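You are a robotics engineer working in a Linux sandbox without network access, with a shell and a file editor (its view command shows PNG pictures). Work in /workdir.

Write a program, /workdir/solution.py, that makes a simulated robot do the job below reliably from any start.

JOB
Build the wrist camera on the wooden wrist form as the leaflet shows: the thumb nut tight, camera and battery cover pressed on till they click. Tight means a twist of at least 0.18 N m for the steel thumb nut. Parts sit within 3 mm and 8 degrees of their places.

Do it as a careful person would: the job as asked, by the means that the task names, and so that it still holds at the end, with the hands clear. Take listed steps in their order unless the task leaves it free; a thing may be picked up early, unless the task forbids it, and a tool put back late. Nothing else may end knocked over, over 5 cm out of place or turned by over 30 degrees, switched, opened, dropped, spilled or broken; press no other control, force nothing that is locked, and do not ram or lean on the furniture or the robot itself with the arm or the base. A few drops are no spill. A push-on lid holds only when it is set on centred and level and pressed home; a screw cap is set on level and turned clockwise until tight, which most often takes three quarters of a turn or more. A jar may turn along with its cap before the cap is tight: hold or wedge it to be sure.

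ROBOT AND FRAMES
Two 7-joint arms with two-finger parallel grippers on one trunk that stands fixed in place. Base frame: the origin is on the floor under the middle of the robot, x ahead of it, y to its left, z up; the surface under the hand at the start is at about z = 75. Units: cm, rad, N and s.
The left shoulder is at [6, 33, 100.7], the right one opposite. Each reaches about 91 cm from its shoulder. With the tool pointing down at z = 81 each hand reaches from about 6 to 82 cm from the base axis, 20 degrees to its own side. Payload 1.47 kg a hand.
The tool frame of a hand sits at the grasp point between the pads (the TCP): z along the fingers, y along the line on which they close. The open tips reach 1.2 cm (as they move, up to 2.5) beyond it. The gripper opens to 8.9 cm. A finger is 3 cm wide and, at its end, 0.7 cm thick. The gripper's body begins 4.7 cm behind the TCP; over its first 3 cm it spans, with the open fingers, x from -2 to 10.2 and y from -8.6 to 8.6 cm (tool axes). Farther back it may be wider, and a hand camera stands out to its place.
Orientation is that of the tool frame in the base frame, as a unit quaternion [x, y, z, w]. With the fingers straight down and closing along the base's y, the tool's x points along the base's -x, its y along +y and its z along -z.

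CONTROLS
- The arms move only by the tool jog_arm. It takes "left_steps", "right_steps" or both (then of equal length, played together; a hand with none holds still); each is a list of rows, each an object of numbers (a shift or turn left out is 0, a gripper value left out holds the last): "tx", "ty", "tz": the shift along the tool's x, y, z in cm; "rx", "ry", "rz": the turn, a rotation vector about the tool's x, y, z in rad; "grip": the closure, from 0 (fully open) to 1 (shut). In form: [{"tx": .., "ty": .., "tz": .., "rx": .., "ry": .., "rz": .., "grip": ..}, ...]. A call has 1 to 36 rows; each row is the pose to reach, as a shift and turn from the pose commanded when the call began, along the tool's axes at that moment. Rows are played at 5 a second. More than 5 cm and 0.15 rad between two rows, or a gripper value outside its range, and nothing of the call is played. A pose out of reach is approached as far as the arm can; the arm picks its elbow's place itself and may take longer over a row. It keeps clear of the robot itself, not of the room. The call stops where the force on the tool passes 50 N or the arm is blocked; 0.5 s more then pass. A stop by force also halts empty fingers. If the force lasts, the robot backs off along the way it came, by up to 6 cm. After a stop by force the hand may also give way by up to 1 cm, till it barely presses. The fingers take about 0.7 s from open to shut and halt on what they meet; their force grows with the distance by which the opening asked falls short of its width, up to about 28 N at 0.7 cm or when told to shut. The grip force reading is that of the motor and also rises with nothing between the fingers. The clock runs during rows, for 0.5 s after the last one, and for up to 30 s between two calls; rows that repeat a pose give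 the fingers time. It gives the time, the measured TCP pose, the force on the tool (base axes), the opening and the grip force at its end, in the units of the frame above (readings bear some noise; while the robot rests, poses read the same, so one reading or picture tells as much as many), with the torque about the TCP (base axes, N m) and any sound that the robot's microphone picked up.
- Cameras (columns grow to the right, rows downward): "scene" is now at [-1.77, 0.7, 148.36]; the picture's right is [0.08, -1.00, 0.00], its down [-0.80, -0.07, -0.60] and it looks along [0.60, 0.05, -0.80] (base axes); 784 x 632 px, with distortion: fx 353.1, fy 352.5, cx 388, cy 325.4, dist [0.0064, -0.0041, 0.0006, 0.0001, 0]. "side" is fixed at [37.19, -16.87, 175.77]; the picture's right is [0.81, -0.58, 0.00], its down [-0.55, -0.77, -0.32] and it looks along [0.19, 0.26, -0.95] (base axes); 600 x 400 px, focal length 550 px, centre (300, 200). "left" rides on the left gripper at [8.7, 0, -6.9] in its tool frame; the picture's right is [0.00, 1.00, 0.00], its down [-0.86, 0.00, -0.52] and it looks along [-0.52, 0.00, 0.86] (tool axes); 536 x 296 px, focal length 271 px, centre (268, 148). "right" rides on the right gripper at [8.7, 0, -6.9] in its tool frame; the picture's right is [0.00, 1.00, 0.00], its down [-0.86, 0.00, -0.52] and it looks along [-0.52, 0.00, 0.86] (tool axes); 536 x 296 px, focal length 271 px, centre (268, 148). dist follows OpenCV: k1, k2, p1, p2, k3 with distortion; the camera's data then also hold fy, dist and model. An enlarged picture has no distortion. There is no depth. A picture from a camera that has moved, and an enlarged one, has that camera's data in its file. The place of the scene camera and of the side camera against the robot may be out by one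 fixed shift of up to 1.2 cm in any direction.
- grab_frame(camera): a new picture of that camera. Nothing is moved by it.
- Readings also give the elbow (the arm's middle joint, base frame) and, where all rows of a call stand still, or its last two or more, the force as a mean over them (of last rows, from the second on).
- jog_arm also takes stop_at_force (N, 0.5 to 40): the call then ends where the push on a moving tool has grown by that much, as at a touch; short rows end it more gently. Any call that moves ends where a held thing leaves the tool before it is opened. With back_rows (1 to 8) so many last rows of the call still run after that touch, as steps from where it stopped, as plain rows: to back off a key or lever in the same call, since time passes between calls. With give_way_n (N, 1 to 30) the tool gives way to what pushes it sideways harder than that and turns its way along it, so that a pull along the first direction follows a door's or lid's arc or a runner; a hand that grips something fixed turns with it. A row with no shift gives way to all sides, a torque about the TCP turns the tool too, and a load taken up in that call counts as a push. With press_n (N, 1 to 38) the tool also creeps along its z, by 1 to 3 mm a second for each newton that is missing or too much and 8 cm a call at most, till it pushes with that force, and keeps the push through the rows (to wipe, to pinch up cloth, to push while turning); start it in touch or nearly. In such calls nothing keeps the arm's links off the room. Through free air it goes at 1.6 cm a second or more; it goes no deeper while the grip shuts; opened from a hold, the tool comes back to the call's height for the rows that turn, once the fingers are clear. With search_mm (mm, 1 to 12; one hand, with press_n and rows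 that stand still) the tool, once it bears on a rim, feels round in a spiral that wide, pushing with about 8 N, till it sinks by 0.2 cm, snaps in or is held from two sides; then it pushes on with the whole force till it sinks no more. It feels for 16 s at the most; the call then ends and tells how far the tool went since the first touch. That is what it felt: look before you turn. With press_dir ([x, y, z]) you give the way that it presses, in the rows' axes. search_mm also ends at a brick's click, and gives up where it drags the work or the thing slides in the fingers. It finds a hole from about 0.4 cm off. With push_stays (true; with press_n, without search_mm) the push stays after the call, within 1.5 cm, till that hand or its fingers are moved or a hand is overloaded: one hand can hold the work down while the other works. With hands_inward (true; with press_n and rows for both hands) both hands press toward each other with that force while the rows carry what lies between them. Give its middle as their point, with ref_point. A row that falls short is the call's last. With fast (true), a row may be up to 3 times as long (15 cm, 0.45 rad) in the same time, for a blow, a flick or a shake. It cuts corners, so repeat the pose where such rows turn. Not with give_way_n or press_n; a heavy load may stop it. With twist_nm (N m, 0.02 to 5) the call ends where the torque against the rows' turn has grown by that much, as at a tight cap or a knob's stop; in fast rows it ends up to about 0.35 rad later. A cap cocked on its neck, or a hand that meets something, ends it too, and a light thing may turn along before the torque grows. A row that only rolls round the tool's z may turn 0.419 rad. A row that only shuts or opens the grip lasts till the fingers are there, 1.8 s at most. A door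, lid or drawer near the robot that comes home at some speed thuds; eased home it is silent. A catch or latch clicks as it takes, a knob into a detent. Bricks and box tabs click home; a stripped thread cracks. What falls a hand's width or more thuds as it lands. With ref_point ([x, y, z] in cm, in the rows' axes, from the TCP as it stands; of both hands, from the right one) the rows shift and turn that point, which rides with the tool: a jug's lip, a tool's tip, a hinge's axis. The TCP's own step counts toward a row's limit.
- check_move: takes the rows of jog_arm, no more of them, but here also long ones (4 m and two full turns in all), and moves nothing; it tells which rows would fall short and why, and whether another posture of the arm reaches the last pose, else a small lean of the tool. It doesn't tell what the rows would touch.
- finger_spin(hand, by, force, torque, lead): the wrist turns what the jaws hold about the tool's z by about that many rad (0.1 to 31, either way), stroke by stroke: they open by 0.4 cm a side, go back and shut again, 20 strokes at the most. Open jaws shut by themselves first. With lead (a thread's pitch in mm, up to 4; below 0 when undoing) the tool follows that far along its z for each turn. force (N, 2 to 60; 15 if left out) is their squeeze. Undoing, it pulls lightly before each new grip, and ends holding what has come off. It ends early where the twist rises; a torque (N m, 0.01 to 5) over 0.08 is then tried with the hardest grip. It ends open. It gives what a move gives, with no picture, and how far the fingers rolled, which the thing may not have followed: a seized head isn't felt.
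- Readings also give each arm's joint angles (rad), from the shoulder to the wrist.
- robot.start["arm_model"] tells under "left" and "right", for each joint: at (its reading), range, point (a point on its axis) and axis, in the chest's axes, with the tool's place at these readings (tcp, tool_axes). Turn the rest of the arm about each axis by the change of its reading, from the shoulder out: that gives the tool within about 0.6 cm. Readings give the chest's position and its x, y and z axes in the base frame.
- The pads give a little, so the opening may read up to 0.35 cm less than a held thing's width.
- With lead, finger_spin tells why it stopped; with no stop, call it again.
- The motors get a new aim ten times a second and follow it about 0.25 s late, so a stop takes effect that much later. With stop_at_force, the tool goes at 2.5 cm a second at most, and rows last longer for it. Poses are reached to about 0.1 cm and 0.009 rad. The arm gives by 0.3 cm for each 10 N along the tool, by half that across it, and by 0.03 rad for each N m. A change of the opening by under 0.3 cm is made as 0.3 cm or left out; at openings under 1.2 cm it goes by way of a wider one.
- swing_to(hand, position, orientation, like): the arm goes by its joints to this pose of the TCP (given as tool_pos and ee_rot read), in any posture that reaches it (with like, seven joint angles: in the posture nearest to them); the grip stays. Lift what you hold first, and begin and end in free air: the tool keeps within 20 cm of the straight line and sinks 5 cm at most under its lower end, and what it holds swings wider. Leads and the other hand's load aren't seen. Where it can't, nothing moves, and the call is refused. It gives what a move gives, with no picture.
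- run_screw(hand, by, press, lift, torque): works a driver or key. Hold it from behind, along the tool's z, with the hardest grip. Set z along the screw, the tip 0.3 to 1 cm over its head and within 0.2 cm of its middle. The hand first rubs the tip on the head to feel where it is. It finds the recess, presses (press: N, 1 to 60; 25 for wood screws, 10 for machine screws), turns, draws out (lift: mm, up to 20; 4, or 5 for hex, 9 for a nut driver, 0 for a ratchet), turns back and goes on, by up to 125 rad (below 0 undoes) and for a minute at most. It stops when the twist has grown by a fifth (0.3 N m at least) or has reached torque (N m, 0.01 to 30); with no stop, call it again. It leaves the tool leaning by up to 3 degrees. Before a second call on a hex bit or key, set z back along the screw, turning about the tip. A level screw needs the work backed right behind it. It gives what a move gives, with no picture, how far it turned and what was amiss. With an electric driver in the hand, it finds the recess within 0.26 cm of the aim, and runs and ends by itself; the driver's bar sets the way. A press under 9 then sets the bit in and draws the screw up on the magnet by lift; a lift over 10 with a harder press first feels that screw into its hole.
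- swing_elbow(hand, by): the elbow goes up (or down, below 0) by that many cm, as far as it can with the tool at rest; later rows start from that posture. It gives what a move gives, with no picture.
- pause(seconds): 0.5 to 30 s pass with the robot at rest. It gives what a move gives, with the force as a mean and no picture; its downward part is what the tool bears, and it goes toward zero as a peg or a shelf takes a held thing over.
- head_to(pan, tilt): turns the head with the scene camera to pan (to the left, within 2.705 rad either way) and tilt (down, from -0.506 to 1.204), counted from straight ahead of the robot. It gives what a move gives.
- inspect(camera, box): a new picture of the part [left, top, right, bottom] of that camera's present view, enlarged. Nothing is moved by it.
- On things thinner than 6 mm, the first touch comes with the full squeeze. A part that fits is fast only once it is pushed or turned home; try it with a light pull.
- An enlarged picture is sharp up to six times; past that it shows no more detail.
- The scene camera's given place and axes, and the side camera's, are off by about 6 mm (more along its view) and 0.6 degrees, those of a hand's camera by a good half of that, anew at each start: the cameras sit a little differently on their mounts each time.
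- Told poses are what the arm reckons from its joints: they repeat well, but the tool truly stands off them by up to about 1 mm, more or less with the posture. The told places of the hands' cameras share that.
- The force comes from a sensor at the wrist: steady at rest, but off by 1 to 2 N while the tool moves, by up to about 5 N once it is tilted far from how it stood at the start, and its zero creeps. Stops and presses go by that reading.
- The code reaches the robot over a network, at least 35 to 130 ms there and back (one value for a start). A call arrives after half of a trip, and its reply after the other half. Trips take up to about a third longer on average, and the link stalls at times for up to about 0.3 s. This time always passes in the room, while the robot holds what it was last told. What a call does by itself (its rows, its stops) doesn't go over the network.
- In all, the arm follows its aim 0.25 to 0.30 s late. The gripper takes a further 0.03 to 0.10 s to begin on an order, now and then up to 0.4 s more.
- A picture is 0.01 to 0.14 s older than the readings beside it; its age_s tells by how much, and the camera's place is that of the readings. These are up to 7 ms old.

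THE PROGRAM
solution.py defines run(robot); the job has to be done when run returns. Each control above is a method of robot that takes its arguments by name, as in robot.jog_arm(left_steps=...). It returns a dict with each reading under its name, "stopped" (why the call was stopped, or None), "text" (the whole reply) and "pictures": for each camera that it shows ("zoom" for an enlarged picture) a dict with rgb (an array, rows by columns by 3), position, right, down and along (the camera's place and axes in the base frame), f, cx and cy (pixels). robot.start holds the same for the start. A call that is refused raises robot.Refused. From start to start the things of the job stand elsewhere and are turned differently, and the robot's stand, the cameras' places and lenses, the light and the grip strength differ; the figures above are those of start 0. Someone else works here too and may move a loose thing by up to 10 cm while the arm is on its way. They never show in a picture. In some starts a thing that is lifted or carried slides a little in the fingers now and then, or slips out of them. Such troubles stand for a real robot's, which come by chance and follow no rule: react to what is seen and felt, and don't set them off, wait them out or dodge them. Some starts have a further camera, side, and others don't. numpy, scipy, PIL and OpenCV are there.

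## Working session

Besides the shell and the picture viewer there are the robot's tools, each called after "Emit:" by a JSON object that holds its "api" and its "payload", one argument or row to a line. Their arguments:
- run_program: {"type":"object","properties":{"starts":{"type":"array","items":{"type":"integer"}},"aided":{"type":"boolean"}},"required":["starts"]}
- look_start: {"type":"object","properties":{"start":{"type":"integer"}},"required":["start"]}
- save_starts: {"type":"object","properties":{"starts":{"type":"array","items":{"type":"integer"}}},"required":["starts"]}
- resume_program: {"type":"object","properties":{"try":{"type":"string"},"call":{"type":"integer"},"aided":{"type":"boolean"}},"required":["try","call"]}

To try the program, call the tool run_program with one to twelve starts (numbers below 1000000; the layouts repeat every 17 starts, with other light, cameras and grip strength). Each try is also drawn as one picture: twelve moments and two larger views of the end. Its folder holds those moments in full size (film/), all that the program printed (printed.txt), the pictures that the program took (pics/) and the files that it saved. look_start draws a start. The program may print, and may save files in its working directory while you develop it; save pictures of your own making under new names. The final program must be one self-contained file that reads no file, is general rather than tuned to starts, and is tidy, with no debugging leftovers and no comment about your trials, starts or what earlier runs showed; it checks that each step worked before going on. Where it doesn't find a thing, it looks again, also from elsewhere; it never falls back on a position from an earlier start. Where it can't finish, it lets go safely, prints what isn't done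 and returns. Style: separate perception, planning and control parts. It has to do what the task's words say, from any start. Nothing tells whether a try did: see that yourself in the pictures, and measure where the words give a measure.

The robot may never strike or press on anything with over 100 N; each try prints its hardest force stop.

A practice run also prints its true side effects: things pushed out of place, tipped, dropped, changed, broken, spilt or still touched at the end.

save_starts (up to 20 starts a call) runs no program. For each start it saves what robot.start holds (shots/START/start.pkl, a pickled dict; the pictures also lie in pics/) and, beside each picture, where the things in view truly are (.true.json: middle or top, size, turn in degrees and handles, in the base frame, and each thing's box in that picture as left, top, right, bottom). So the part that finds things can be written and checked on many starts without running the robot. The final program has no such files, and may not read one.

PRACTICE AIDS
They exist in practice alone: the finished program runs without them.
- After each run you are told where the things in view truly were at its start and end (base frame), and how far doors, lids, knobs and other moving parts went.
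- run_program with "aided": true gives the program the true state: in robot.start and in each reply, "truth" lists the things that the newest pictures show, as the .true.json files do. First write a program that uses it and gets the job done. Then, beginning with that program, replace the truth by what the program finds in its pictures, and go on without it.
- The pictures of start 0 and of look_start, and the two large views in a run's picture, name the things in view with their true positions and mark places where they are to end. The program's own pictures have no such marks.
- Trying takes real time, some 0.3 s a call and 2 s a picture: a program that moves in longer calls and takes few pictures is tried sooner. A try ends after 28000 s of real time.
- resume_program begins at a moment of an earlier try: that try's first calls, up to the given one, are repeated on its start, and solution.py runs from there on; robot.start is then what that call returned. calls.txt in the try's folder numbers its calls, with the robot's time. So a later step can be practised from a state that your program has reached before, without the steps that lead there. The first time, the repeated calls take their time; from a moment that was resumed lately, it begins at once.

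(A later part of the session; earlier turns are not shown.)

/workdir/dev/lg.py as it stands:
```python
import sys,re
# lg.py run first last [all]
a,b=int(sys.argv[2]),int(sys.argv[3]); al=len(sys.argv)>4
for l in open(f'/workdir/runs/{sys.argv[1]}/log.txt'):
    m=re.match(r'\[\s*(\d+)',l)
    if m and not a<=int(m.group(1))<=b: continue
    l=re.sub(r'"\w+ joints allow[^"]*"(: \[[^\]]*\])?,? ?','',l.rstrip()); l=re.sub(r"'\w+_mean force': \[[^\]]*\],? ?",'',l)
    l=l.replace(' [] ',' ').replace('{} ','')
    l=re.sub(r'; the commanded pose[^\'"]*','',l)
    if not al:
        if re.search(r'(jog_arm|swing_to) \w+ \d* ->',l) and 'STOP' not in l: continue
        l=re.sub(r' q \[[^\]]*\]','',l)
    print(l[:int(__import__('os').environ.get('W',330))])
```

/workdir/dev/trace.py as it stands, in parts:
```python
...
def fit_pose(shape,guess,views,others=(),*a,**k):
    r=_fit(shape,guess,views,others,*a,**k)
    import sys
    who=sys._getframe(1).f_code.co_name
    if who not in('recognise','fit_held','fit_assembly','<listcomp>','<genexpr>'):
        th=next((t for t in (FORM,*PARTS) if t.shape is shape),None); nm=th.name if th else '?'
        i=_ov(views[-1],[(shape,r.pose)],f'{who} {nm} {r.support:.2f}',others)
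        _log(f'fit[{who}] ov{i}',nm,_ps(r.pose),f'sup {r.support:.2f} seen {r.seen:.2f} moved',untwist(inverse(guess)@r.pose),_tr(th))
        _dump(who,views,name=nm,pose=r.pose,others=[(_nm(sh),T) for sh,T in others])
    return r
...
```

```bash
cd /workdir/dev; W=230 python3 lg.py 020_start9 206 262 all | sed -E 's/ q \[[^]]*\]//'
```

```text
[ 206  286.8] sightings [('nut', 0.75, [69.0, -2.0])] 1
[ 206  286.8] found thumb nut (68.97,-1.75,75.00 yaw0.1 tilt0.0)  truth c[68.9, -1.8, 75.7] yaw180.0 tilt180 z[75.0, 76.5]
[ 206  286.8] PICK thumb nut right 0 seat (58.61,1.96,84.83 yaw150.4 tilt0.0) real 218
[ 207  288.7]    jog_arm right 3 -> [56.71, -9.42, 101.94] w 8.89 F [0.3, -0.2, -0.3] M [0.03, 0.06, 0.0] []
[ 208  293.4]    swing_to right  -> [56.16, -8.1, 101.96] w 8.89 F [0.0, 0.4, 0.0] M [-0.06, 0.01, 0.0] []
[ 209  295.3]    jog_arm right 6 -> [69.03, -1.8, 84.1] w 3.94 F [0.3, 0.7, 0.8] M [-0.1, 0.02, 0.01] []
[ 210  295.3] locate thumb nut (69.17,-2.01,75.00 yaw0.1 tilt0.0)  truth c[68.9, -1.8, 75.7] yaw180.0 tilt180 z[75.0, 76.5]
[ 211  296.6]    jog_arm right 2 -> [69.11, -1.95, 79.91] w 3.94 F [0.0, 0.4, 0.6] M [-0.06, 0.0, 0.0] []
[ 212  296.6] locate thumb nut (69.14,-1.81,75.00 yaw0.1 tilt0.0)  truth c[68.9, -1.8, 75.7] yaw180.0 tilt180 z[75.0, 76.5]
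[ 213  299.3]    jog_arm right 9 {'stop_at_force': 6} -> [69.03, -1.84, 77.86] w 3.94 F [-0.1, 0.2, -0.2] M [-0.02, -0.01, 0.0] []
[ 214  300.6]    jog_arm right 1 -> [69.03, -1.85, 77.87] w 2.81 F [-0.1, 0.1, 0.0] M [-0.03, 0.01, 0.0] []
[ 215  300.6] fit[grasp] ov112 thumb nut (69.07,-1.78,75.00 yaw0.3 tilt0.0) sup 0.65 seen 0.83 moved [-0.069  0.033  0.     0.     0.     0.004]  truth c[68.9, -1.8, 75.7] yaw180.0 tilt180 z[75.0, 76.5]
[ 217  302.4]    jog_arm right 4 -> [69.07, -1.85, 79.86] w 2.81 F [-0.1, 0.0, -0.7] M [0.0, -0.02, -0.01] []
[ 218  307.2]    jog_arm right 20 -> [64.25, 4.39, 90.51] w 2.81 F [-0.1, 0.2, -0.7] M [-0.02, -0.01, 0.0] []
[ 219  308.3]    jog_arm right 2 -> [63.73, 4.99, 91.27] w 2.81 F [-0.1, 0.2, -0.8] M [-0.02, -0.01, 0.0] []
[ 220  308.3] fit[best] ov113 thumb nut (63.77,5.01,88.42 yaw150.5 tilt0.4) sup 0.67 seen 0.83 moved [ 0.001  0.001  0.012 -0.    -0.    -0.   ]  truth c[63.7, 4.9, 89.2] yaw-30.0 tilt179 z[88.4, 89.9]
[ 220  308.3] fit[best] ov114 thumb nut (63.77,5.01,88.13 yaw150.5 tilt0.4) sup 0.61 seen 0.83 moved [-0.001 -0.001  0.02  -0.     0.    -0.   ]  truth c[63.7, 4.9, 89.2] yaw-30.0 tilt179 z[88.4, 89.9]
[ 220  308.3] fit[best] ov115 thumb nut (63.77,5.01,87.82 yaw150.5 tilt0.4) sup 0.39 seen 0.84 moved [-0.    -0.001  0.014  0.    -0.     0.   ]  truth c[63.7, 4.9, 89.2] yaw-30.0 tilt179 z[88.4, 89.9]
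[ 220  308.3] fit[best] ov116 thumb nut (63.77,5.01,87.42 yaw150.5 tilt0.4) sup 0.36 seen 0.84 moved [-0.001 -0.    -0.085  0.     0.     0.   ]  truth c[63.7, 4.9, 89.2] yaw-30.0 tilt179 z[88.4, 89.9]
[ 220  308.3] fit[best] ov117 thumb nut (63.77,5.01,88.70 yaw150.5 tilt0.4) sup 0.38 seen 0.82 moved [ 0.001  0.001 -0.006 -0.     0.    -0.   ]  truth c[63.7, 4.9, 89.2] yaw-30.0 tilt179 z[88.4, 89.9]
[ 220  308.3] fit[best] ov118 thumb nut (63.77,5.00,88.41 yaw150.5 tilt0.4) sup 0.67 seen 0.83 moved [-0.005  0.004  0.006 -0.    -0.    -0.   ]  truth c[63.7, 4.9, 89.2] yaw-30.0 tilt179 z[88.4, 89.9]
[ 220  308.3] fit[best] ov119 thumb nut (63.77,5.01,88.49 yaw150.6 tilt4.2) sup 0.62 seen 0.85 moved [ 0.044 -0.024  0.089  0.     0.     0.   ]  truth c[63.7, 4.9, 89.2] yaw-30.0 tilt179 z[88.4, 89.9]
[ 220  308.3] fit[best] ov120 thumb nut (63.73,5.08,88.39 yaw150.6 tilt5.0) sup 0.68 seen 0.80 moved [ 0.021 -0.011 -0.022  0.     0.    -0.   ]  truth c[63.7, 4.9, 89.2] yaw-30.0 tilt179 z[88.4, 89.9]
[ 220  308.3] fit[best] ov121 thumb nut (63.87,4.84,88.49 yaw151.0 tilt11.0) sup 0.66 seen 0.88 moved [-0.048  0.029  0.06  -0.    -0.     0.   ]  truth c[63.7, 4.9, 89.2] yaw-30.0 tilt179 z[88.4, 89.9]
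[ 220  308.3] fit[best] ov122 thumb nut (63.69,5.15,88.32 yaw151.1 tilt11.9) sup 0.74 seen 0.76 moved [-0.009  0.005 -0.101 -0.    -0.    -0.   ]  truth c[63.7, 4.9, 89.2] yaw-30.0 tilt179 z[88.4, 89.9]
[ 220  308.3] fit[best] ov123 thumb nut (63.78,4.99,88.09 yaw150.5 tilt0.4) sup 0.60 seen 0.82 moved [-0.023  0.011  0.035  0.     0.    -0.   ]  truth c[63.7, 4.9, 89.2] yaw-30.0 tilt179 z[88.4, 89.9]
[ 220  308.3] fit[best] ov124 thumb nut (63.78,5.00,88.12 yaw150.6 tilt4.2) sup 0.57 seen 0.86 moved [ 0.037 -0.024  0.065  0.     0.    -0.   ]  truth c[63.7, 4.9, 89.2] yaw-30.0 tilt179 z[88.4, 89.9]
[ 220  308.3] fit[best] ov125 thumb nut (63.69,5.14,88.20 yaw150.6 tilt5.0) sup 0.49 seen 0.81 moved [ 0.088 -0.051  0.135  0.     0.    -0.   ]  truth c[63.7, 4.9, 89.2] yaw-30.0 tilt179 z[88.4, 89.9]
[ 220  308.3] fit[best] ov126 thumb nut (63.85,4.87,88.06 yaw151.0 tilt11.0) sup 0.49 seen 0.89 moved [-0.007  0.002 -0.013 -0.    -0.     0.   ]  truth c[63.7, 4.9, 89.2] yaw-30.0 tilt179 z[88.4, 89.9]
[ 220  308.3] fit[best] ov127 thumb nut (63.73,5.08,88.20 yaw151.1 tilt11.9) sup 0.71 seen 0.75 moved [-0.034  0.015  0.134  0.     0.     0.   ]  truth c[63.7, 4.9, 89.2] yaw-30.0 tilt179 z[88.4, 89.9]
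[ 220  308.3] fit[best] ov128 thumb nut (63.80,4.97,87.74 yaw150.5 tilt0.4) sup 0.39 seen 0.83 moved [-0.043  0.022  0.033  0.    -0.     0.   ]  truth c[63.7, 4.9, 89.2] yaw-30.0 tilt179 z[88.4, 89.9]
[ 220  308.3] fit[best] ov129 thumb nut (63.83,4.91,87.79 yaw150.6 tilt4.2) sup 0.38 seen 0.86 moved [-0.054  0.03   0.075  0.    -0.    -0.   ]  truth c[63.7, 4.9, 89.2] yaw-30.0 tilt179 z[88.4, 89.9]
[ 220  308.3] fit[best] ov130 thumb nut (63.72,5.10,87.74 yaw150.6 tilt5.0) sup 0.39 seen 0.80 moved [ 0.037 -0.024  0.026  0.    -0.     0.   ]  truth c[63.7, 4.9, 89.2] yaw-30.0 tilt179 z[88.4, 89.9]
[ 220  308.3] fit[best] ov131 thumb nut (63.81,4.95,87.73 yaw150.9 tilt11.0) sup 0.33 seen 0.88 moved [ 0.065 -0.043  0.025  0.    -0.    -0.   ]  truth c[63.7, 4.9, 89.2] yaw-30.0 tilt179 z[88.4, 89.9]
[ 220  308.3] fit[best] ov132 thumb nut (63.70,5.13,87.72 yaw151.1 tilt11.9) sup 0.43 seen 0.77 moved [-0.014  0.007 -0.004  0.    -0.     0.   ]  truth c[63.7, 4.9, 89.2] yaw-30.0 tilt179 z[88.4, 89.9]
[ 220  308.3] fit[best] ov133 thumb nut (63.97,4.67,88.48 yaw150.5 tilt0.4) sup 0.30 seen 0.82 moved [ 0.003 -0.002  0.075  0.     0.     0.   ]  truth c[63.7, 4.9, 89.2] yaw-30.0 tilt179 z[88.4, 89.9]
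[ 220  308.3] fit[best] ov134 thumb nut (64.00,4.61,88.42 yaw150.6 tilt4.2) sup 0.37 seen 0.85 moved [ 0.     0.     0.012 -0.    -0.     0.   ]  truth c[63.7, 4.9, 89.2] yaw-30.0 tilt179 z[88.4, 89.9]
[ 220  308.3] fit[best] ov135 thumb nut (63.94,4.70,88.50 yaw150.6 tilt5.0) sup 0.31 seen 0.79 moved [-0.002  0.005  0.087 -0.     0.    -0.   ]  truth c[63.7, 4.9, 89.2] yaw-30.0 tilt179 z[88.4, 89.9]
[ 220  308.3] fit[best] ov136 thumb nut (64.01,4.60,88.33 yaw150.9 tilt11.0) sup 0.52 seen 0.88 moved [ 0.08  -0.048 -0.071  0.    -0.    -0.   ]  truth c[63.7, 4.9, 89.2] yaw-30.0 tilt179 z[88.4, 89.9]
[ 220  308.3] fit[best] ov137 thumb nut (63.91,4.77,88.49 yaw151.0 tilt11.9) sup 0.28 seen 0.75 moved [-0.006  0.004  0.065  0.     0.    -0.   ]  truth c[63.7, 4.9, 89.2] yaw-30.0 tilt179 z[88.4, 89.9]
[ 220  308.3] fit[best] ov138 thumb nut (63.97,4.67,88.05 yaw150.5 tilt0.4) sup 0.65 seen 0.82 moved [ 0.004 -0.006 -0.009  0.    -0.     0.   ]  truth c[63.7, 4.9, 89.2] yaw-30.0 tilt179 z[88.4, 89.9]
[ 220  308.3] fit[best] ov139 thumb nut (64.00,4.63,88.11 yaw150.6 tilt4.2) sup 0.60 seen 0.84 moved [ 0.009 -0.009  0.05   0.    -0.    -0.   ]  truth c[63.7, 4.9, 89.2] yaw-30.0 tilt179 z[88.4, 89.9]
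[ 220  308.3] fit[best] ov140 thumb nut (63.92,4.77,88.01 yaw150.6 tilt5.0) sup 0.64 seen 0.79 moved [ 0.043 -0.028 -0.055  0.    -0.     0.   ]  truth c[63.7, 4.9, 89.2] yaw-30.0 tilt179 z[88.4, 89.9]
[ 220  308.3] fit[best] ov141 thumb nut (63.99,4.63,88.25 yaw151.0 tilt11.1) sup 0.59 seen 0.89 moved [ 0.068 -0.04   0.197  0.     0.    -0.   ]  truth c[63.7, 4.9, 89.2] yaw-30.0 tilt179 z[88.4, 89.9]
[ 220  308.3] fit[best] ov142 thumb nut (63.85,4.87,88.03 yaw151.1 tilt11.9) sup 0.72 seen 0.75 moved [ 0.066 -0.041 -0.063  0.    -0.     0.   ]  truth c[63.7, 4.9, 89.2] yaw-30.0 tilt179 z[88.4, 89.9]
[ 220  308.3] fit[best] ov143 thumb nut (63.89,4.81,87.90 yaw150.5 tilt0.4) sup 0.56 seen 0.83 moved [ 0.15  -0.09   0.193  0.     0.     0.   ]  truth c[63.7, 4.9, 89.2] yaw-30.0 tilt179 z[88.4, 89.9]
[ 220  308.3] fit[best] ov144 thumb nut (64.02,4.59,87.74 yaw150.6 tilt4.2) sup 0.56 seen 0.86 moved [-0.023  0.011  0.031 -0.    -0.     0.   ]  truth c[63.7, 4.9, 89.2] yaw-30.0 tilt179 z[88.4, 89.9]
[ 220  308.3] fit[best] ov145 thumb nut (64.00,4.63,87.79 yaw150.6 tilt5.0) sup 0.68 seen 0.80 moved [-0.086  0.045  0.085 -0.    -0.     0.   ]  truth c[63.7, 4.9, 89.2] yaw-30.0 tilt179 z[88.4, 89.9]
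[ 220  308.3] fit[best] ov146 thumb nut (64.05,4.55,87.75 yaw150.9 tilt11.0) sup 0.50 seen 0.88 moved [ 0.    -0.007  0.03   0.    -0.    -0.   ]  truth c[63.7, 4.9, 89.2] yaw-30.0 tilt179 z[88.4, 89.9]
[ 220  308.3] fit[best] ov147 thumb nut (63.89,4.82,87.92 yaw151.1 tilt11.9) sup 0.70 seen 0.75 moved [ 0.053 -0.037  0.183  0.     0.     0.   ]  truth c[63.7, 4.9, 89.2] yaw-30.0 tilt179 z[88.4, 89.9]
[ 220  308.3] fit[best] ov148 thumb nut (63.54,5.40,88.47 yaw150.5 tilt0.4) sup 0.58 seen 0.83 moved [ 0.052 -0.027  0.062  0.     0.    -0.   ]  truth c[63.7, 4.9, 89.2] yaw-30.0 tilt179 z[88.4, 89.9]
[ 220  308.3] fit[best] ov149 thumb nut (63.64,5.24,88.36 yaw150.6 tilt4.2) sup 0.55 seen 0.86 moved [-0.061  0.034 -0.051 -0.    -0.    -0.   ]  truth c[63.7, 4.9, 89.2] yaw-30.0 tilt179 z[88.4, 89.9]
[ 220  308.3] fit[best] ov150 thumb nut (63.54,5.41,88.47 yaw150.6 tilt5.0) sup 0.56 seen 0.80 moved [ 0.004 -0.003  0.06   0.     0.    -0.   ]  truth c[63.7, 4.9, 89.2] yaw-30.0 tilt179 z[88.4, 89.9]
[ 220  308.3] fit[best] ov151 thumb nut (63.63,5.25,88.42 yaw151.0 tilt11.0) sup 0.59 seen 0.89 moved [ 0.022 -0.011  0.001 -0.     0.     0.   ]  truth c[63.7, 4.9, 89.2] yaw-30.0 tilt179 z[88.4, 89.9]
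[ 220  308.3] fit[best] ov152 thumb nut (63.52,5.44,88.52 yaw151.0 tilt11.9) sup 0.61 seen 0.76 moved [-0.025  0.015  0.103  0.     0.    -0.   ]  truth c[63.7, 4.9, 89.2] yaw-30.0 tilt179 z[88.4, 89.9]
[ 220  308.3] fit[best] ov153 thumb nut (63.59,5.33,88.16 yaw150.5 tilt0.4) sup 0.37 seen 0.83 moved [-0.029  0.012  0.106  0.    -0.     0.   ]  truth c[63.7, 4.9, 89.2] yaw-30.0 tilt179 z[88.4, 89.9]
[ 220  308.3] fit[best] ov154 thumb nut (63.56,5.37,88.06 yaw150.6 tilt4.2) sup 0.32 seen 0.85 moved [ 0.066 -0.041  0.004  0.     0.    -0.   ]  truth c[63.7, 4.9, 89.2] yaw-30.0 tilt179 z[88.4, 89.9]
[ 220  308.3] fit[best] ov155 thumb nut (63.56,5.37,88.12 yaw150.6 tilt5.0) sup 0.43 seen 0.81 moved [-0.03   0.015  0.059 -0.    -0.     0.   ]  truth c[63.7, 4.9, 89.2] yaw-30.0 tilt179 z[88.4, 89.9]
[ 220  308.3] fit[best] ov156 thumb nut (63.59,5.32,88.18 yaw150.9 tilt11.1) sup 0.36 seen 0.88 moved [ 0.072 -0.045  0.13   0.     0.    -0.   ]  truth c[63.7, 4.9, 89.2] yaw-30.0 tilt179 z[88.4, 89.9]
[ 220  308.3] fit[best] ov157 thumb nut (63.46,5.55,88.13 yaw151.1 tilt11.9) sup 0.40 seen 0.76 moved [ 0.074 -0.046  0.037  0.     0.     0.   ]  truth c[63.7, 4.9, 89.2] yaw-30.0 tilt179 z[88.4, 89.9]
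[ 220  308.3] fit[best] ov158 thumb nut (63.51,5.46,87.72 yaw150.5 tilt0.4) sup 0.39 seen 0.84 moved [ 0.1   -0.064  0.012  0.     0.     0.   ]  truth c[63.7, 4.9, 89.2] yaw-30.0 tilt179 z[88.4, 89.9]
[ 220  308.3] fit[best] ov159 thumb nut (63.57,5.36,87.64 yaw150.6 tilt4.2) sup 0.58 seen 0.87 moved [ 0.057 -0.033 -0.066 -0.    -0.    -0.   ]  truth c[63.7, 4.9, 89.2] yaw-30.0 tilt179 z[88.4, 89.9]
[ 220  308.3] fit[best] ov160 thumb nut (63.54,5.41,87.73 yaw150.6 tilt5.0) sup 0.40 seen 0.82 moved [ 0.003 -0.004  0.02   0.    -0.     0.   ]  truth c[63.7, 4.9, 89.2] yaw-30.0 tilt179 z[88.4, 89.9]
[ 220  308.3] fit[best] ov161 thumb nut (63.66,5.19,87.66 yaw151.0 tilt11.0) sup 0.51 seen 0.90 moved [-0.025  0.016 -0.068 -0.    -0.     0.   ]  truth c[63.7, 4.9, 89.2] yaw-30.0 tilt179 z[88.4, 89.9]
[ 220  308.3] fit[best] ov162 thumb nut (63.48,5.51,87.67 yaw151.1 tilt11.9) sup 0.42 seen 0.78 moved [ 0.016 -0.009 -0.06  -0.    -0.     0.   ]  truth c[63.7, 4.9, 89.2] yaw-30.0 tilt179 z[88.4, 89.9]
[ 220  308.3] held ov163 thumb nut (63.77,5.01,88.42 yaw150.5 tilt0.4) sup 0.67 slid [ 0.    -0.001 -0.012 -0.     0.     0.   ]   truth c[63.7, 4.9, 89.2] yaw-30.0 tilt179 z[88.4, 89.9]
[ 222  311.4]    jog_arm right 3 -> [53.33, -0.97, 91.25] w 2.81 F [0.0, 0.4, -1.1] M [-0.05, 0.01, 0.01] []
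[ 223  311.4] fit[best] ov164 thumb nut (53.41,-0.98,88.41 yaw150.4 tilt0.2) sup 0.69 seen 0.83 moved [ 0.     0.    -0.005 -0.    -0.    -0.   ]  truth c[53.3, -1.0, 89.1] yaw-30.0 tilt180 z[88.4, 89.9]
[ 223  311.4] fit[best] ov165 thumb nut (53.41,-0.98,88.13 yaw150.4 tilt0.2) sup 0.62 seen 0.83 moved [ 0.001  0.001  0.006 -0.    -0.    -0.   ]  truth c[53.3, -1.0, 89.1] yaw-30.0 tilt180 z[88.4, 89.9]
[ 223  311.4] fit[best] ov166 thumb nut (53.41,-0.98,87.85 yaw150.4 tilt0.2) sup 0.38 seen 0.84 moved [ 0.     0.001  0.034 -0.    -0.     0.   ]  truth c[53.3, -1.0, 89.1] yaw-30.0 tilt180 z[88.4, 89.9]
[ 223  311.4] fit[best] ov167 thumb nut (53.42,-0.98,87.45 yaw150.4 tilt0.3) sup 0.34 seen 0.83 moved [-0.001 -0.003 -0.07   0.     0.    -0.   ]  truth c[53.3, -1.0, 89.1] yaw-30.0 tilt180 z[88.4, 89.9]
[ 223  311.4] fit[best] ov168 thumb nut (53.41,-0.98,88.75 yaw150.4 tilt0.2) sup 0.35 seen 0.82 moved [ 0.002  0.004  0.029 -0.     0.     0.   ]  truth c[53.3, -1.0, 89.1] yaw-30.0 tilt180 z[88.4, 89.9]
[ 223  311.4] fit[best] ov169 thumb nut (53.42,-0.99,88.41 yaw150.4 tilt0.2) sup 0.69 seen 0.83 moved [-0.006  0.004 -0.011 -0.    -0.    -0.   ]  truth c[53.3, -1.0, 89.1] yaw-30.0 tilt180 z[88.4, 89.9]
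[ 223  311.4] fit[best] ov170 thumb nut (53.42,-0.99,88.49 yaw150.5 tilt4.8) sup 0.64 seen 0.85 moved [ 0.036 -0.021  0.072  0.     0.     0.   ]  truth c[53.3, -1.0, 89.1] yaw-30.0 tilt180 z[88.4, 89.9]
[ 223  311.4] fit[best] ov171 thumb nut (53.37,-0.91,88.39 yaw150.5 tilt4.3) sup 0.70 seen 0.80 moved [ 0.02  -0.012 -0.035  0.     0.     0.   ]  truth c[53.3, -1.0, 89.1] yaw-30.0 tilt180 z[88.4, 89.9]
[ 223  311.4] fit[best] ov172 thumb nut (53.50,-1.14,88.51 yaw150.9 tilt11.7) sup 0.67 seen 0.88 moved [-0.038  0.023  0.066 -0.    -0.     0.   ]  truth c[53.3, -1.0, 89.1] yaw-30.0 tilt180 z[88.4, 89.9]
[ 223  311.4] fit[best] ov173 thumb nut (53.33,-0.83,88.34 yaw150.9 tilt11.2) sup 0.75 seen 0.76 moved [ 0.005 -0.004 -0.095 -0.    -0.     0.   ]  truth c[53.3, -1.0, 89.1] yaw-30.0 tilt180 z[88.4, 89.9]
[ 223  311.4] fit[best] ov174 thumb nut (53.43,-1.01,88.09 yaw150.4 tilt0.3) sup 0.63 seen 0.83 moved [-0.028  0.017  0.021 -0.     0.     0.   ]  truth c[53.3, -1.0, 89.1] yaw-30.0 tilt180 z[88.4, 89.9]
[ 223  311.4] fit[best] ov175 thumb nut (53.42,-0.98,88.13 yaw150.5 tilt4.8) sup 0.57 seen 0.86 moved [ 0.044 -0.027  0.059  0.     0.     0.   ]  truth c[53.3, -1.0, 89.1] yaw-30.0 tilt180 z[88.4, 89.9]
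[ 223  311.4] fit[best] ov176 thumb nut (53.37,-0.90,88.19 yaw150.5 tilt4.3) sup 0.53 seen 0.80 moved [ 0.034 -0.02   0.112  0.     0.     0.   ]  truth c[53.3, -1.0, 89.1] yaw-30.0 tilt180 z[88.4, 89.9]
[ 223  311.4] fit[best] ov177 thumb nut (53.49,-1.10,88.08 yaw150.9 tilt11.7) sup 0.49 seen 0.89 moved [ 0.009 -0.007 -0.004  0.    -0.    -0.   ]  truth c[53.3, -1.0, 89.1] yaw-30.0 tilt180 z[88.4, 89.9]
[ 223  311.4] fit[best] ov178 thumb nut (53.37,-0.89,88.21 yaw150.9 tilt11.2) sup 0.72 seen 0.75 moved [-0.024  0.011  0.132  0.     0.     0.   ]  truth c[53.3, -1.0, 89.1] yaw-30.0 tilt180 z[88.4, 89.9]
< truncated lines 83-219 >
...-30.0 tilt180 z[86.7, 88.2]
[ 231  318.4] fit[best] ov315 thumb nut (58.41,2.45,85.97 yaw150.5 tilt4.4) sup 0.57 seen 0.87 moved [ 0.089 -0.055 -0.023  0.     0.    -0.   ]  truth c[58.6, 2.0, 87.4] yaw-30.0 tilt180 z[86.7, 88.2]
[ 231  318.4] fit[best] ov316 thumb nut (58.39,2.48,86.02 yaw150.5 tilt4.8) sup 0.38 seen 0.82 moved [ 0.016 -0.006  0.02  -0.     0.    -0.   ]  truth c[58.6, 2.0, 87.4] yaw-30.0 tilt180 z[86.7, 88.2]
[ 231  318.4] fit[best] ov317 thumb nut (58.51,2.28,85.98 yaw150.9 tilt11.3) sup 0.51 seen 0.90 moved [-0.004  0.    -0.031  0.    -0.    -0.   ]  truth c[58.6, 2.0, 87.4] yaw-30.0 tilt180 z[86.7, 88.2]
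[ 231  318.4] fit[best] ov318 thumb nut (58.33,2.58,85.98 yaw151.0 tilt11.7) sup 0.38 seen 0.78 moved [ 0.029 -0.017 -0.037  0.     0.     0.   ]  truth c[58.6, 2.0, 87.4] yaw-30.0 tilt180 z[86.7, 88.2]
[ 231  318.4] held ov319 thumb nut (58.63,2.07,86.69 yaw150.4 tilt0.3) sup 0.70 slid [-0.     0.     0.003  0.     0.    -0.   ]   truth c[58.6, 2.0, 87.4] yaw-30.0 tilt180 z[86.7, 88.2]
[ 232  323.8]    jog_arm right 18 {'stop_at_force': 5} -> [58.57, 2.1, 87.75] w 2.81 F [-0.1, 0.4, 0.5] M [-0.05, -0.02, 0.0] ["stopped in row 18 (right hand): the force on the tool ch
[ 233  323.8] fit[best] ov320 thumb nut (58.65,2.09,84.92 yaw150.4 tilt0.2) sup 0.75 seen 0.83 moved [-0.001 -0.002 -0.002 -0.    -0.     0.   ]  truth c[58.6, 2.1, 85.6] yaw-30.0 tilt180 z[84.9, 86.4]
[ 233  323.8] fit[best] ov321 thumb nut (58.65,2.09,84.64 yaw150.4 tilt0.2) sup 0.67 seen 0.83 moved [ 0.001  0.002  0.015 -0.     0.     0.   ]  truth c[58.6, 2.1, 85.6] yaw-30.0 tilt180 z[84.9, 86.4]
[ 233  323.8] fit[best] ov322 thumb nut (58.65,2.09,84.36 yaw150.4 tilt0.2) sup 0.40 seen 0.84 moved [ 0.     0.     0.032 -0.    -0.     0.   ]  truth c[58.6, 2.1, 85.6] yaw-30.0 tilt180 z[84.9, 86.4]
[ 233  323.8] fit[best] ov323 thumb nut (58.65,2.09,83.96 yaw150.4 tilt0.2) sup 0.37 seen 0.84 moved [-0.    -0.    -0.069  0.     0.     0.   ]  truth c[58.6, 2.1, 85.6] yaw-30.0 tilt180 z[84.9, 86.4]
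[ 233  323.8] fit[best] ov324 thumb nut (58.65,2.09,85.23 yaw150.4 tilt0.2) sup 0.44 seen 0.82 moved [ 0.002  0.003  0.001 -0.    -0.     0.   ]  truth c[58.6, 2.1, 85.6] yaw-30.0 tilt180 z[84.9, 86.4]
[ 233  323.8] fit[best] ov325 thumb nut (58.67,2.06,84.89 yaw150.4 tilt0.2) sup 0.74 seen 0.83 moved [-0.037  0.018 -0.038 -0.    -0.    -0.   ]  truth c[58.6, 2.1, 85.6] yaw-30.0 tilt180 z[84.9, 86.4]
[ 233  323.8] fit[best] ov326 thumb nut (58.67,2.06,84.97 yaw150.5 tilt4.8) sup 0.68 seen 0.85 moved [ 0.017 -0.012  0.044  0.     0.    -0.   ]  truth c[58.6, 2.1, 85.6] yaw-30.0 tilt180 z[84.9, 86.4]
[ 233  323.8] fit[best] ov327 thumb nut (58.61,2.16,84.90 yaw150.5 tilt4.4) sup 0.78 seen 0.80 moved [ 0.015 -0.011 -0.032  0.     0.    -0.   ]  truth c[58.6, 2.1, 85.6] yaw-30.0 tilt180 z[84.9, 86.4]
[ 233  323.8] fit[best] ov328 thumb nut (58.75,1.93,84.99 yaw151.0 tilt11.7) sup 0.71 seen 0.88 moved [-0.048  0.027  0.043 -0.    -0.     0.   ]  truth c[58.6, 2.1, 85.6] yaw-30.0 tilt180 z[84.9, 86.4]
[ 233  323.8] fit[best] ov329 thumb nut (58.55,2.26,84.89 yaw150.9 tilt11.2) sup 0.77 seen 0.76 moved [ 0.025 -0.013 -0.061  0.    -0.     0.   ]  truth c[58.6, 2.1, 85.6] yaw-30.0 tilt180 z[84.9, 86.4]
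[ 233  323.8] fit[best] ov330 thumb nut (58.66,2.08,84.63 yaw150.4 tilt0.2) sup 0.67 seen 0.83 moved [-0.012  0.008  0.051  0.     0.     0.   ]  truth c[58.6, 2.1, 85.6] yaw-30.0 tilt180 z[84.9, 86.4]
[ 233  323.8] fit[best] ov331 thumb nut (58.65,2.10,84.65 yaw150.5 tilt4.8) sup 0.59 seen 0.86 moved [ 0.053 -0.035  0.079  0.     0.    -0.   ]  truth c[58.6, 2.1, 85.6] yaw-30.0 tilt180 z[84.9, 86.4]
[ 233  323.8] fit[best] ov332 thumb nut (58.57,2.23,84.72 yaw150.5 tilt4.3) sup 0.54 seen 0.81 moved [ 0.093 -0.051  0.13   0.     0.    -0.   ]  truth c[58.6, 2.1, 85.6] yaw-30.0 tilt180 z[84.9, 86.4]
[ 233  323.8] fit[best] ov333 thumb nut (58.70,2.01,84.62 yaw151.0 tilt11.7) sup 0.51 seen 0.89 moved [ 0.043 -0.024  0.038  0.     0.     0.   ]  truth c[58.6, 2.1, 85.6] yaw-30.0 tilt180 z[84.9, 86.4]
[ 233  323.8] fit[best] ov334 thumb nut (58.58,2.21,84.74 yaw150.9 tilt11.2) sup 0.74 seen 0.76 moved [ 0.015 -0.011  0.152  0.     0.     0.   ]  truth c[58.6, 2.1, 85.6] yaw-30.0 tilt180 z[84.9, 86.4]
[ 233  323.8] fit[best] ov335 thumb nut (58.66,2.07,84.31 yaw150.4 tilt0.2) sup 0.39 seen 0.84 moved [-0.02   0.013  0.084 -0.    -0.     0.   ]  truth c[58.6, 2.1, 85.6] yaw-30.0 tilt180 z[84.9, 86.4]
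[ 233  323.8] fit[best] ov336 thumb nut (58.70,2.00,84.33 yaw150.5 tilt4.8) sup 0.38 seen 0.86 moved [-0.048  0.029  0.098 -0.     0.     0.   ]  truth c[58.6, 2.1, 85.6] yaw-30.0 tilt180 z[84.9, 86.4]
[ 233  323.8] fit[best] ov337 thumb nut (58.60,2.17,84.25 yaw150.5 tilt4.4) sup 0.42 seen 0.81 moved [ 0.028 -0.018  0.02   0.     0.     0.   ]  truth c[58.6, 2.1, 85.6] yaw-30.0 tilt180 z[84.9, 86.4]
[ 233  323.8] fit[best] ov338 thumb nut (58.70,2.01,84.25 yaw150.9 tilt11.7) sup 0.32 seen 0.88 moved [ 0.045 -0.03   0.015  0.     0.    -0.   ]  truth c[58.6, 2.1, 85.6] yaw-30.0 tilt180 z[84.9, 86.4]
[ 233  323.8] fit[best] ov339 thumb nut (58.58,2.21,84.24 yaw150.9 tilt11.2) sup 0.43 seen 0.77 moved [-0.011  0.004  0.     0.    -0.     0.   ]  truth c[58.6, 2.1, 85.6] yaw-30.0 tilt180 z[84.9, 86.4]
[ 233  323.8] fit[best] ov340 thumb nut (58.85,1.75,84.98 yaw150.4 tilt0.2) sup 0.36 seen 0.82 moved [ 0.004 -0.001  0.051  0.     0.     0.   ]  truth c[58.6, 2.1, 85.6] yaw-30.0 tilt180 z[84.9, 86.4]
[ 233  323.8] fit[best] ov341 thumb nut (58.88,1.69,84.94 yaw150.5 tilt4.8) sup 0.41 seen 0.85 moved [-0.008  0.007  0.01  -0.    -0.    -0.   ]  truth c[58.6, 2.1, 85.6] yaw-30.0 tilt180 z[84.9, 86.4]
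[ 233  323.8] fit[best] ov342 thumb nut (58.83,1.78,84.97 yaw150.5 tilt4.4) sup 0.35 seen 0.79 moved [-0.02   0.014  0.04  -0.     0.    -0.   ]  truth c[58.6, 2.1, 85.6] yaw-30.0 tilt180 z[84.9, 86.4]
[ 233  323.8] fit[best] ov343 thumb nut (58.90,1.66,84.88 yaw151.0 tilt11.7) sup 0.48 seen 0.88 moved [ 0.054 -0.031 -0.049 -0.     0.     0.   ]  truth c[58.6, 2.1, 85.6] yaw-30.0 tilt180 z[84.9, 86.4]
[ 233  323.8] fit[best] ov344 thumb nut (58.79,1.86,84.95 yaw150.9 tilt11.2) sup 0.33 seen 0.75 moved [-0.018  0.01   0.019  0.     0.     0.   ]  truth c[58.6, 2.1, 85.6] yaw-30.0 tilt180 z[84.9, 86.4]
[ 233  323.8] fit[best] ov345 thumb nut (58.85,1.76,84.57 yaw150.4 tilt0.2) sup 0.74 seen 0.82 moved [ 0.008 -0.01  -0.005  0.    -0.    -0.   ]  truth c[58.6, 2.1, 85.6] yaw-30.0 tilt180 z[84.9, 86.4]
[ 233  323.8] fit[best] ov346 thumb nut (58.88,1.70,84.61 yaw150.5 tilt4.8) sup 0.67 seen 0.84 moved [-0.002 -0.004  0.032  0.    -0.    -0.   ]  truth c[58.6, 2.1, 85.6] yaw-30.0 tilt180 z[84.9, 86.4]
[ 233  323.8] fit[best] ov347 thumb nut (58.78,1.88,84.59 yaw150.5 tilt4.4) sup 0.75 seen 0.80 moved [ 0.077 -0.048  0.006  0.    -0.     0.   ]  truth c[58.6, 2.1, 85.6] yaw-30.0 tilt180 z[84.9, 86.4]
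[ 233  323.8] fit[best] ov348 thumb nut (58.88,1.71,84.74 yaw150.9 tilt11.7) sup 0.65 seen 0.89 moved [ 0.059 -0.038  0.166  0.     0.    -0.   ]  truth c[58.6, 2.1, 85.6] yaw-30.0 tilt180 z[84.9, 86.4]
[ 233  323.8] fit[best] ov349 thumb nut (58.74,1.95,84.55 yaw150.9 tilt11.2) sup 0.75 seen 0.76 moved [ 0.061 -0.039 -0.059  0.    -0.     0.   ]  truth c[58.6, 2.1, 85.6] yaw-30.0 tilt180 z[84.9, 86.4]
[ 233  323.8] fit[best] ov350 thumb nut (58.77,1.89,84.43 yaw150.4 tilt0.3) sup 0.61 seen 0.83 moved [ 0.147 -0.085  0.203  0.     0.     0.   ]  truth c[58.6, 2.1, 85.6] yaw-30.0 tilt180 z[84.9, 86.4]
[ 233  323.8] fit[best] ov351 thumb nut (58.89,1.69,84.29 yaw150.5 tilt4.8) sup 0.62 seen 0.86 moved [-0.013  0.005  0.057 -0.    -0.    -0.   ]  truth c[58.6, 2.1, 85.6] yaw-30.0 tilt180 z[84.9, 86.4]
[ 233  323.8] fit[best] ov352 thumb nut (58.87,1.73,84.32 yaw150.5 tilt4.4) sup 0.70 seen 0.80 moved [-0.068  0.032  0.093 -0.    -0.     0.   ]  truth c[58.6, 2.1, 85.6] yaw-30.0 tilt180 z[84.9, 86.4]
[ 233  323.8] fit[best] ov353 thumb nut (58.92,1.63,84.27 yaw150.9 tilt11.7) sup 0.51 seen 0.89 moved [ 0.002 -0.005  0.03  -0.    -0.    -0.   ]  truth c[58.6, 2.1, 85.6] yaw-30.0 tilt180 z[84.9, 86.4]
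[ 233  323.8] fit[best] ov354 thumb nut (58.77,1.89,84.42 yaw150.9 tilt11.2) sup 0.74 seen 0.75 moved [ 0.043 -0.03   0.176  0.     0.     0.   ]  truth c[58.6, 2.1, 85.6] yaw-30.0 tilt180 z[84.9, 86.4]
[ 233  323.8] fit[best] ov355 thumb nut (58.42,2.49,84.98 yaw150.4 tilt0.2) sup 0.58 seen 0.83 moved [ 0.053 -0.032  0.055  0.     0.     0.   ]  truth c[58.6, 2.1, 85.6] yaw-30.0 tilt180 z[84.9, 86.4]
[ 233  323.8] fit[best] ov356 thumb nut (58.50,2.35,84.89 yaw150.5 tilt4.8) sup 0.56 seen 0.86 moved [-0.039  0.021 -0.041 -0.    -0.    -0.   ]  truth c[58.6, 2.1, 85.6] yaw-30.0 tilt180 z[84.9, 86.4]
[ 233  323.8] fit[best] ov357 thumb nut (58.41,2.49,85.00 yaw150.5 tilt4.3) sup 0.61 seen 0.80 moved [ 0.009 -0.003  0.067  0.     0.     0.   ]  truth c[58.6, 2.1, 85.6] yaw-30.0 tilt180 z[84.9, 86.4]
[ 233  323.8] fit[best] ov358 thumb nut (58.51,2.32,84.92 yaw151.0 tilt11.7) sup 0.61 seen 0.89 moved [ 0.02  -0.009 -0.021 -0.     0.     0.   ]  truth c[58.6, 2.1, 85.6] yaw-30.0 tilt180 z[84.9, 86.4]
[ 233  323.8] fit[best] ov359 thumb nut (58.39,2.54,85.04 yaw150.9 tilt11.2) sup 0.67 seen 0.76 moved [-0.01   0.006  0.103  0.     0.     0.   ]  truth c[58.6, 2.1, 85.6] yaw-30.0 tilt180 z[84.9, 86.4]
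[ 233  323.8] fit[best] ov360 thumb nut (58.48,2.39,84.68 yaw150.4 tilt0.2) sup 0.41 seen 0.84 moved [-0.055  0.029  0.103  0.    -0.    -0.   ]  truth c[58.6, 2.1, 85.6] yaw-30.0 tilt180 z[84.9, 86.4]
[ 233  323.8] fit[best] ov361 thumb nut (58.44,2.45,84.60 yaw150.5 tilt4.8) sup 0.28 seen 0.86 moved [ 0.059 -0.036  0.026  0.     0.     0.   ]  truth c[58.6, 2.1, 85.6] yaw-30.0 tilt180 z[84.9, 86.4]
[ 233  323.8] fit[best] ov362 thumb nut (58.43,2.46,84.64 yaw150.5 tilt4.4) sup 0.41 seen 0.81 moved [-0.022  0.013  0.062 -0.    -0.     0.   ]  truth c[58.6, 2.1, 85.6] yaw-30.0 tilt180 z[84.9, 86.4]
[ 233  323.8] fit[best] ov363 thumb nut (58.44,2.45,84.72 yaw150.9 tilt11.7) sup 0.35 seen 0.88 moved [ 0.112 -0.069  0.162  0.     0.    -0.   ]  truth c[58.6, 2.1, 85.6] yaw-30.0 tilt180 z[84.9, 86.4]
[ 233  323.8] fit[best] ov364 thumb nut (58.36,2.60,84.62 yaw150.9 tilt11.2) sup 0.39 seen 0.77 moved [ 0.037 -0.023  0.025  0.    -0.     0.   ]  truth c[58.6, 2.1, 85.6] yaw-30.0 tilt180 z[84.9, 86.4]
[ 233  323.8] fit[best] ov365 thumb nut (58.36,2.59,84.30 yaw150.4 tilt0.2) sup 0.38 seen 0.84 moved [ 0.15  -0.092  0.073  0.     0.    -0.   ]  truth c[58.6, 2.1, 85.6] yaw-30.0 tilt180 z[84.9, 86.4]
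[ 233  323.8] fit[best] ov366 thumb nut (58.43,2.48,84.21 yaw150.5 tilt4.8) sup 0.58 seen 0.86 moved [ 0.089 -0.056 -0.01   0.    -0.    -0.   ]  truth c[58.6, 2.1, 85.6] yaw-30.0 tilt180 z[84.9, 86.4]
[ 233  323.8] fit[best] ov367 thumb nut (58.42,2.48,84.22 yaw150.5 tilt4.4) sup 0.41 seen 0.82 moved [-0.013  0.008 -0.007 -0.    -0.     0.   ]  truth c[58.6, 2.1, 85.6] yaw-30.0 tilt180 z[84.9, 86.4]
[ 233  323.8] fit[best] ov368 thumb nut (58.54,2.29,84.20 yaw150.9 tilt11.7) sup 0.54 seen 0.89 moved [-0.016  0.005 -0.047  0.    -0.    -0.   ]  truth c[58.6, 2.1, 85.6] yaw-30.0 tilt180 z[84.9, 86.4]
[ 233  323.8] fit[best] ov369 thumb nut (58.35,2.61,84.19 yaw150.9 tilt11.2) sup 0.41 seen 0.78 moved [ 0.032 -0.02  -0.056  0.    -0.     0.   ]  truth c[58.6, 2.1, 85.6] yaw-30.0 tilt180 z[84.9, 86.4]
[ 233  323.8] held ov370 thumb nut (58.65,2.09,84.92 yaw150.4 tilt0.2) sup 0.75 slid [-0.     0.002  0.002 -0.     0.    -0.   ]   truth c[58.6, 2.1, 85.6] yaw-30.0 tilt180 z[84.9, 86.4]
[ 233  323.8] insert height 0.06  truth c[58.6, 2.1, 85.6] yaw-30.0 tilt180 z[84.9, 86.4]
[ 234  325.9]    jog_arm right 1 -> [58.57, 2.1, 87.75] w 4.02 F [-0.1, 0.4, 0.0] M [-0.05, 0.0, 0.0] []
[ 235  326.8]    jog_arm right 1 -> [58.6, 2.0, 87.77] w 4.02 F [-0.1, 0.3, 0.0] M [-0.03, 0.0, 0.0] []
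[ 236  328.4]    jog_arm right 4 -> [58.52, 1.93, 87.61] w 4.02 F [0.1, 0.3, -0.1] M [-0.02, 0.02, 0.0] []
[ 237  329.5]    jog_arm right 1 -> [58.51, 1.95, 87.62] w 2.81 F [-0.1, 0.5, 0.0] M [-0.03, 0.0, 0.0] []
[ 238  331.9]    jog_arm right 8 {'twist_nm': 0.08} -> [58.56, 2.01, 87.63] w 2.81 F [-0.1, 0.2, 0.1] M [-0.02, -0.03, -0.01] []
[ 239  333.0]    jog_arm right 1 -> [58.56, 2.0, 87.64] w 4.02 F [-0.2, 0.3, -0.1] M [-0.02, -0.02, 0.0] []
[ 240  333.9]    jog_arm right 1 -> [58.65, 2.03, 87.71] w 4.02 F [0.2, 0.4, -0.1] M [-0.05, 0.04, 0.0] []
[ 241  336.2]    jog_arm right 8 -> [58.57, 1.98, 87.63] w 4.02 F [0.2, 0.2, -0.3] M [-0.02, 0.03, 0.02] []
[ 242  337.7]    jog_arm right 1 -> [58.57, 1.98, 87.63] w 2.73 F [0.1, 0.1, -0.1] M [0.0, 0.01, 0.01] []
[ 243  340.0]    jog_arm right 8 {'twist_nm': 0.08} -> [58.56, 1.99, 87.65] w 2.73 F [-0.2, 0.2, -0.2] M [-0.05, -0.01, 0.0] []
[ 244  341.1]    jog_arm right 1 -> [58.56, 1.99, 87.65] w 3.98 F [0.1, 0.2, -0.3] M [-0.02, 0.01, 0.0] []
[ 245  342.0]    jog_arm right 1 -> [58.55, 2.01, 87.65] w 3.98 F [0.0, 0.1, -0.1] M [-0.01, 0.0, -0.01] []
[ 246  344.3]    jog_arm right 8 -> [58.57, 2.03, 87.62] w 3.98 F [0.1, 0.2, -0.4] M [-0.01, 0.03, -0.01] []
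[ 247  345.4]    jog_arm right 1 -> [58.59, 2.03, 87.64] w 2.77 F [0.3, 0.4, 0.1] M [0.0, 0.02, 0.0] []
[ 248  347.6]    jog_arm right 8 {'twist_nm': 0.08} -> [58.58, 1.94, 87.65] w 2.77 F [0.2, 0.2, 0.0] M [-0.03, 0.02, 0.01] []
[ 249  348.7]    jog_arm right 1 -> [58.57, 1.97, 87.65] w 4.02 F [0.3, 0.1, -0.1] M [-0.01, 0.04, 0.01] []
[ 250  349.6]    jog_arm right 1 -> [58.57, 1.97, 87.65] w 4.02 F [0.2, 0.2, 0.1] M [-0.02, 0.03, 0.01] []
[ 251  351.9]    jog_arm right 8 -> [58.62, 2.12, 87.62] w 4.02 F [0.6, 0.6, -0.2] M [-0.04, 0.07, -0.01] []
[ 252  353.2]    jog_arm right 1 -> [58.6, 2.05, 87.62] w 2.77 F [0.2, -0.1, -0.2] M [0.0, 0.02, 0.0] []
[ 253  355.5]    jog_arm right 8 {'twist_nm': 0.08} -> [58.61, 2.01, 87.63] w 2.77 F [0.0, -0.1, -0.1] M [-0.01, 0.07, 0.0] []
[ 254  356.6]    jog_arm right 1 -> [58.61, 2.01, 87.64] w 4.02 F [0.2, 0.3, -0.1] M [-0.02, 0.05, 0.01] []
[ 255  357.4]    jog_arm right 1 -> [58.61, 2.01, 87.63] w 4.02 F [0.3, 0.2, -0.1] M [-0.01, 0.06, 0.01] []
[ 256  359.7]    jog_arm right 8 -> [58.53, 1.95, 87.6] w 4.02 F [0.0, 0.5, -0.3] M [-0.07, -0.01, -0.01] []
[ 257  360.8]    jog_arm right 1 -> [58.53, 1.99, 87.65] w 2.73 F [0.3, 0.7, 0.2] M [-0.07, 0.02, 0.0] []
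[ 258  363.1]    jog_arm right 8 {'twist_nm': 0.08} -> [58.57, 2.01, 87.65] w 2.73 F [0.4, 0.9, -0.1] M [-0.07, 0.04, 0.0] []
[ 259  364.2]    jog_arm right 1 -> [58.64, 1.95, 87.67] w 3.98 F [0.0, 0.1, -0.2] M [-0.01, 0.0, -0.01] []
[ 260  365.1]    jog_arm right 1 -> [58.53, 2.06, 87.65] w 3.98 F [0.1, 0.3, -0.3] M [-0.03, 0.02, 0.0] []
[ 261  367.4]    jog_arm right 8 -> [58.56, 2.05, 87.56] w 3.98 F [0.1, 0.3, -0.3] M [-0.02, 0.03, 0.0] []
[ 262  368.5]    jog_arm right 1 -> [58.61, 1.92, 87.58] w 2.81 F [0.4, 0.3, -0.1] M [-0.01, 0.02, 0.01] []
```

```bash
cd /workdir/dev; sed -i "s/if who not in('recognise','fit_held',/if who not in('best','recognise','fit_held',/" trace.py
sed -i "s/^    if m and not a<=int(m.group(1))<=b: continue/    if m and not a<=int(m.group(1))<=b or 'fit[best]' in l: continue/" lg.py
W=210 python3 lg.py 020_start9 181 206 all | sed -E 's/ q \[[^]]*\]//'
```

```text
[ 181  241.9] assembly ov[108, 109] (58.62,1.94,74.96 yaw0.8 tilt0.0) 0.72 cuff [-0.013  0.025] 89.6 s0.76/0.3 | bracket [ 0.083 -0.028] -90.0 s0.85/0.1 | block [-0.019  0.057] 89.4 s0.72/1.1
[ 181  241.9] fit[inspect] ov110 marker block (58.59,2.07,81.59 yaw90.1 tilt3.1) sup 0.72 seen 1.06 moved [ 0.08   0.01  -0.043  0.006 -0.054 -0.002]  truth c[58.5, 2.1, 83.3] yaw-91.0 tilt0 z[81.7, 84.9]
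[ 181  241.9] misfit marker block [0.052 0.055]
[ 181  241.9] PICK thumb nut right 0 relay (57.00,15.00,75.00 yaw-90.0 tilt0.0) real 199
[ 182  245.7]    jog_arm left 3 -> [53.03, 2.84, 102.08] w 8.85 F [0.1, 0.1, -0.5] M [-0.01, 0.01, -0.01] []
[ 183  248.0]    swing_to left  -> [29.98, 38.01, 104.98] w 8.85 F [0.6, 0.2, 0.0] M [-0.03, 0.09, 0.0] []
[ 184  253.9]    swing_to right  -> [57.93, -11.99, 102.05] w 8.89 F [0.2, 0.1, 0.0] M [-0.01, 0.02, 0.0] []
[ 185  255.8]    jog_arm right 6 -> [73.3, -5.6, 84.28] w 3.98 F [0.6, 0.7, 0.7] M [-0.12, 0.08, 0.02] []
[ 186  255.8] SETBACK in locate the thumb nut has moved
[ 186  255.8] PICK thumb nut right 0 relay (57.00,15.00,75.00 yaw-90.0 tilt0.0) real 206
[ 187  259.7]    jog_arm right 6 -> [57.86, -11.95, 101.92] w 3.98 F [0.1, 0.0, -0.9] M [0.0, 0.02, 0.01] []
[ 188  260.6]    swing_to right  -> [57.88, -11.92, 102.02] w 3.98 F [0.2, 0.2, -0.1] M [-0.02, 0.04, 0.01] []
[ 189  263.3]    jog_arm right 6 -> [72.59, -6.13, 84.36] w 3.98 F [0.1, 0.3, -0.1] M [-0.05, 0.02, 0.02] []
[ 190  263.3] locate thumb nut (72.95,-5.43,75.00 yaw0.0 tilt0.0)  truth c[72.9, -5.4, 75.7] yaw-61.0 tilt0 z[75.0, 76.5]
[ 191  265.6]    jog_arm right 3 -> [72.69, -5.76, 80.01] w 3.98 F [0.1, 0.2, 0.0] M [-0.04, 0.04, 0.02] []
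[ 192  265.6] locate thumb nut (72.94,-5.44,75.00 yaw0.0 tilt0.0)  truth c[72.9, -5.4, 75.7] yaw-61.0 tilt0 z[75.0, 76.5]
[ 193  268.1]    jog_arm right 8 {'stop_at_force': 6} -> [72.61, -5.84, 77.94] w 3.98 F [0.1, 0.4, -0.2] M [-0.06, 0.04, 0.01] []
[ 194  269.2]    jog_arm right 1 -> [72.62, -5.84, 77.97] w 2.81 F [0.1, 0.4, 0.2] M [-0.07, 0.03, 0.01] []
[ 195  269.2] fit[grasp] ov111 thumb nut (72.90,-5.43,75.00 yaw0.0 tilt0.0) sup 0.95 seen 0.77 moved [-0.037  0.011 -0.    -0.     0.     0.   ]  truth c[72.8, -5.4, 75.8] yaw-61.0 tilt0 z[75.0, 76.5]
[ 197  271.1]    jog_arm right 4 -> [72.65, -5.82, 79.94] w 2.81 F [0.2, 0.3, -0.7] M [-0.04, 0.03, 0.02] []
[ 198  273.2]    jog_arm right 20 -> [71.78, -4.71, 90.97] w 0.0 F [0.0, 0.5, 0.1] M [-0.08, 0.02, 0.02] ['heard: thud', 'stopped in row 6 (right hand): the held thing lef
[ 198  273.2] SETBACK in build the thumb nut slipped out of the fingers
[ 199  274.5]    jog_arm right 1 -> [71.79, -4.72, 91.01] w 4.02 F [0.0, 0.3, 0.0] M [-0.05, 0.0, 0.02] []
[ 200  276.0]    jog_arm right 4 -> [71.79, -4.7, 93.15] w 4.02 F [-0.1, 0.3, -0.2] M [-0.05, -0.01, 0.01] []
[ 200  276.0] search ['thumb nut'] real 214
[ 201  278.4]    jog_arm right 4 -> [57.44, -10.92, 101.94] w 4.02 F [0.0, 0.2, -0.1] M [-0.02, 0.01, 0.0] []
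[ 202  285.4]    swing_to right  -> [56.76, -9.28, 102.02] w 4.02 F [0.0, 0.4, -0.1] M [-0.06, 0.02, -0.01] []
[ 203  286.8]    jog_arm right 3 -> [65.7, -5.27, 101.96] w 8.89 F [0.2, 0.3, -0.5] M [-0.02, 0.02, -0.01] []
[ 206  286.8] sightings [('nut', 0.75, [69.0, -2.0])] 1
[ 206  286.8] found thumb nut (68.97,-1.75,75.00 yaw0.1 tilt0.0)  truth c[68.9, -1.8, 75.7] yaw180.0 tilt180 z[75.0, 76.5]
[ 206  286.8] PICK thumb nut right 0 seat (58.61,1.96,84.83 yaw150.4 tilt0.0) real 218
```

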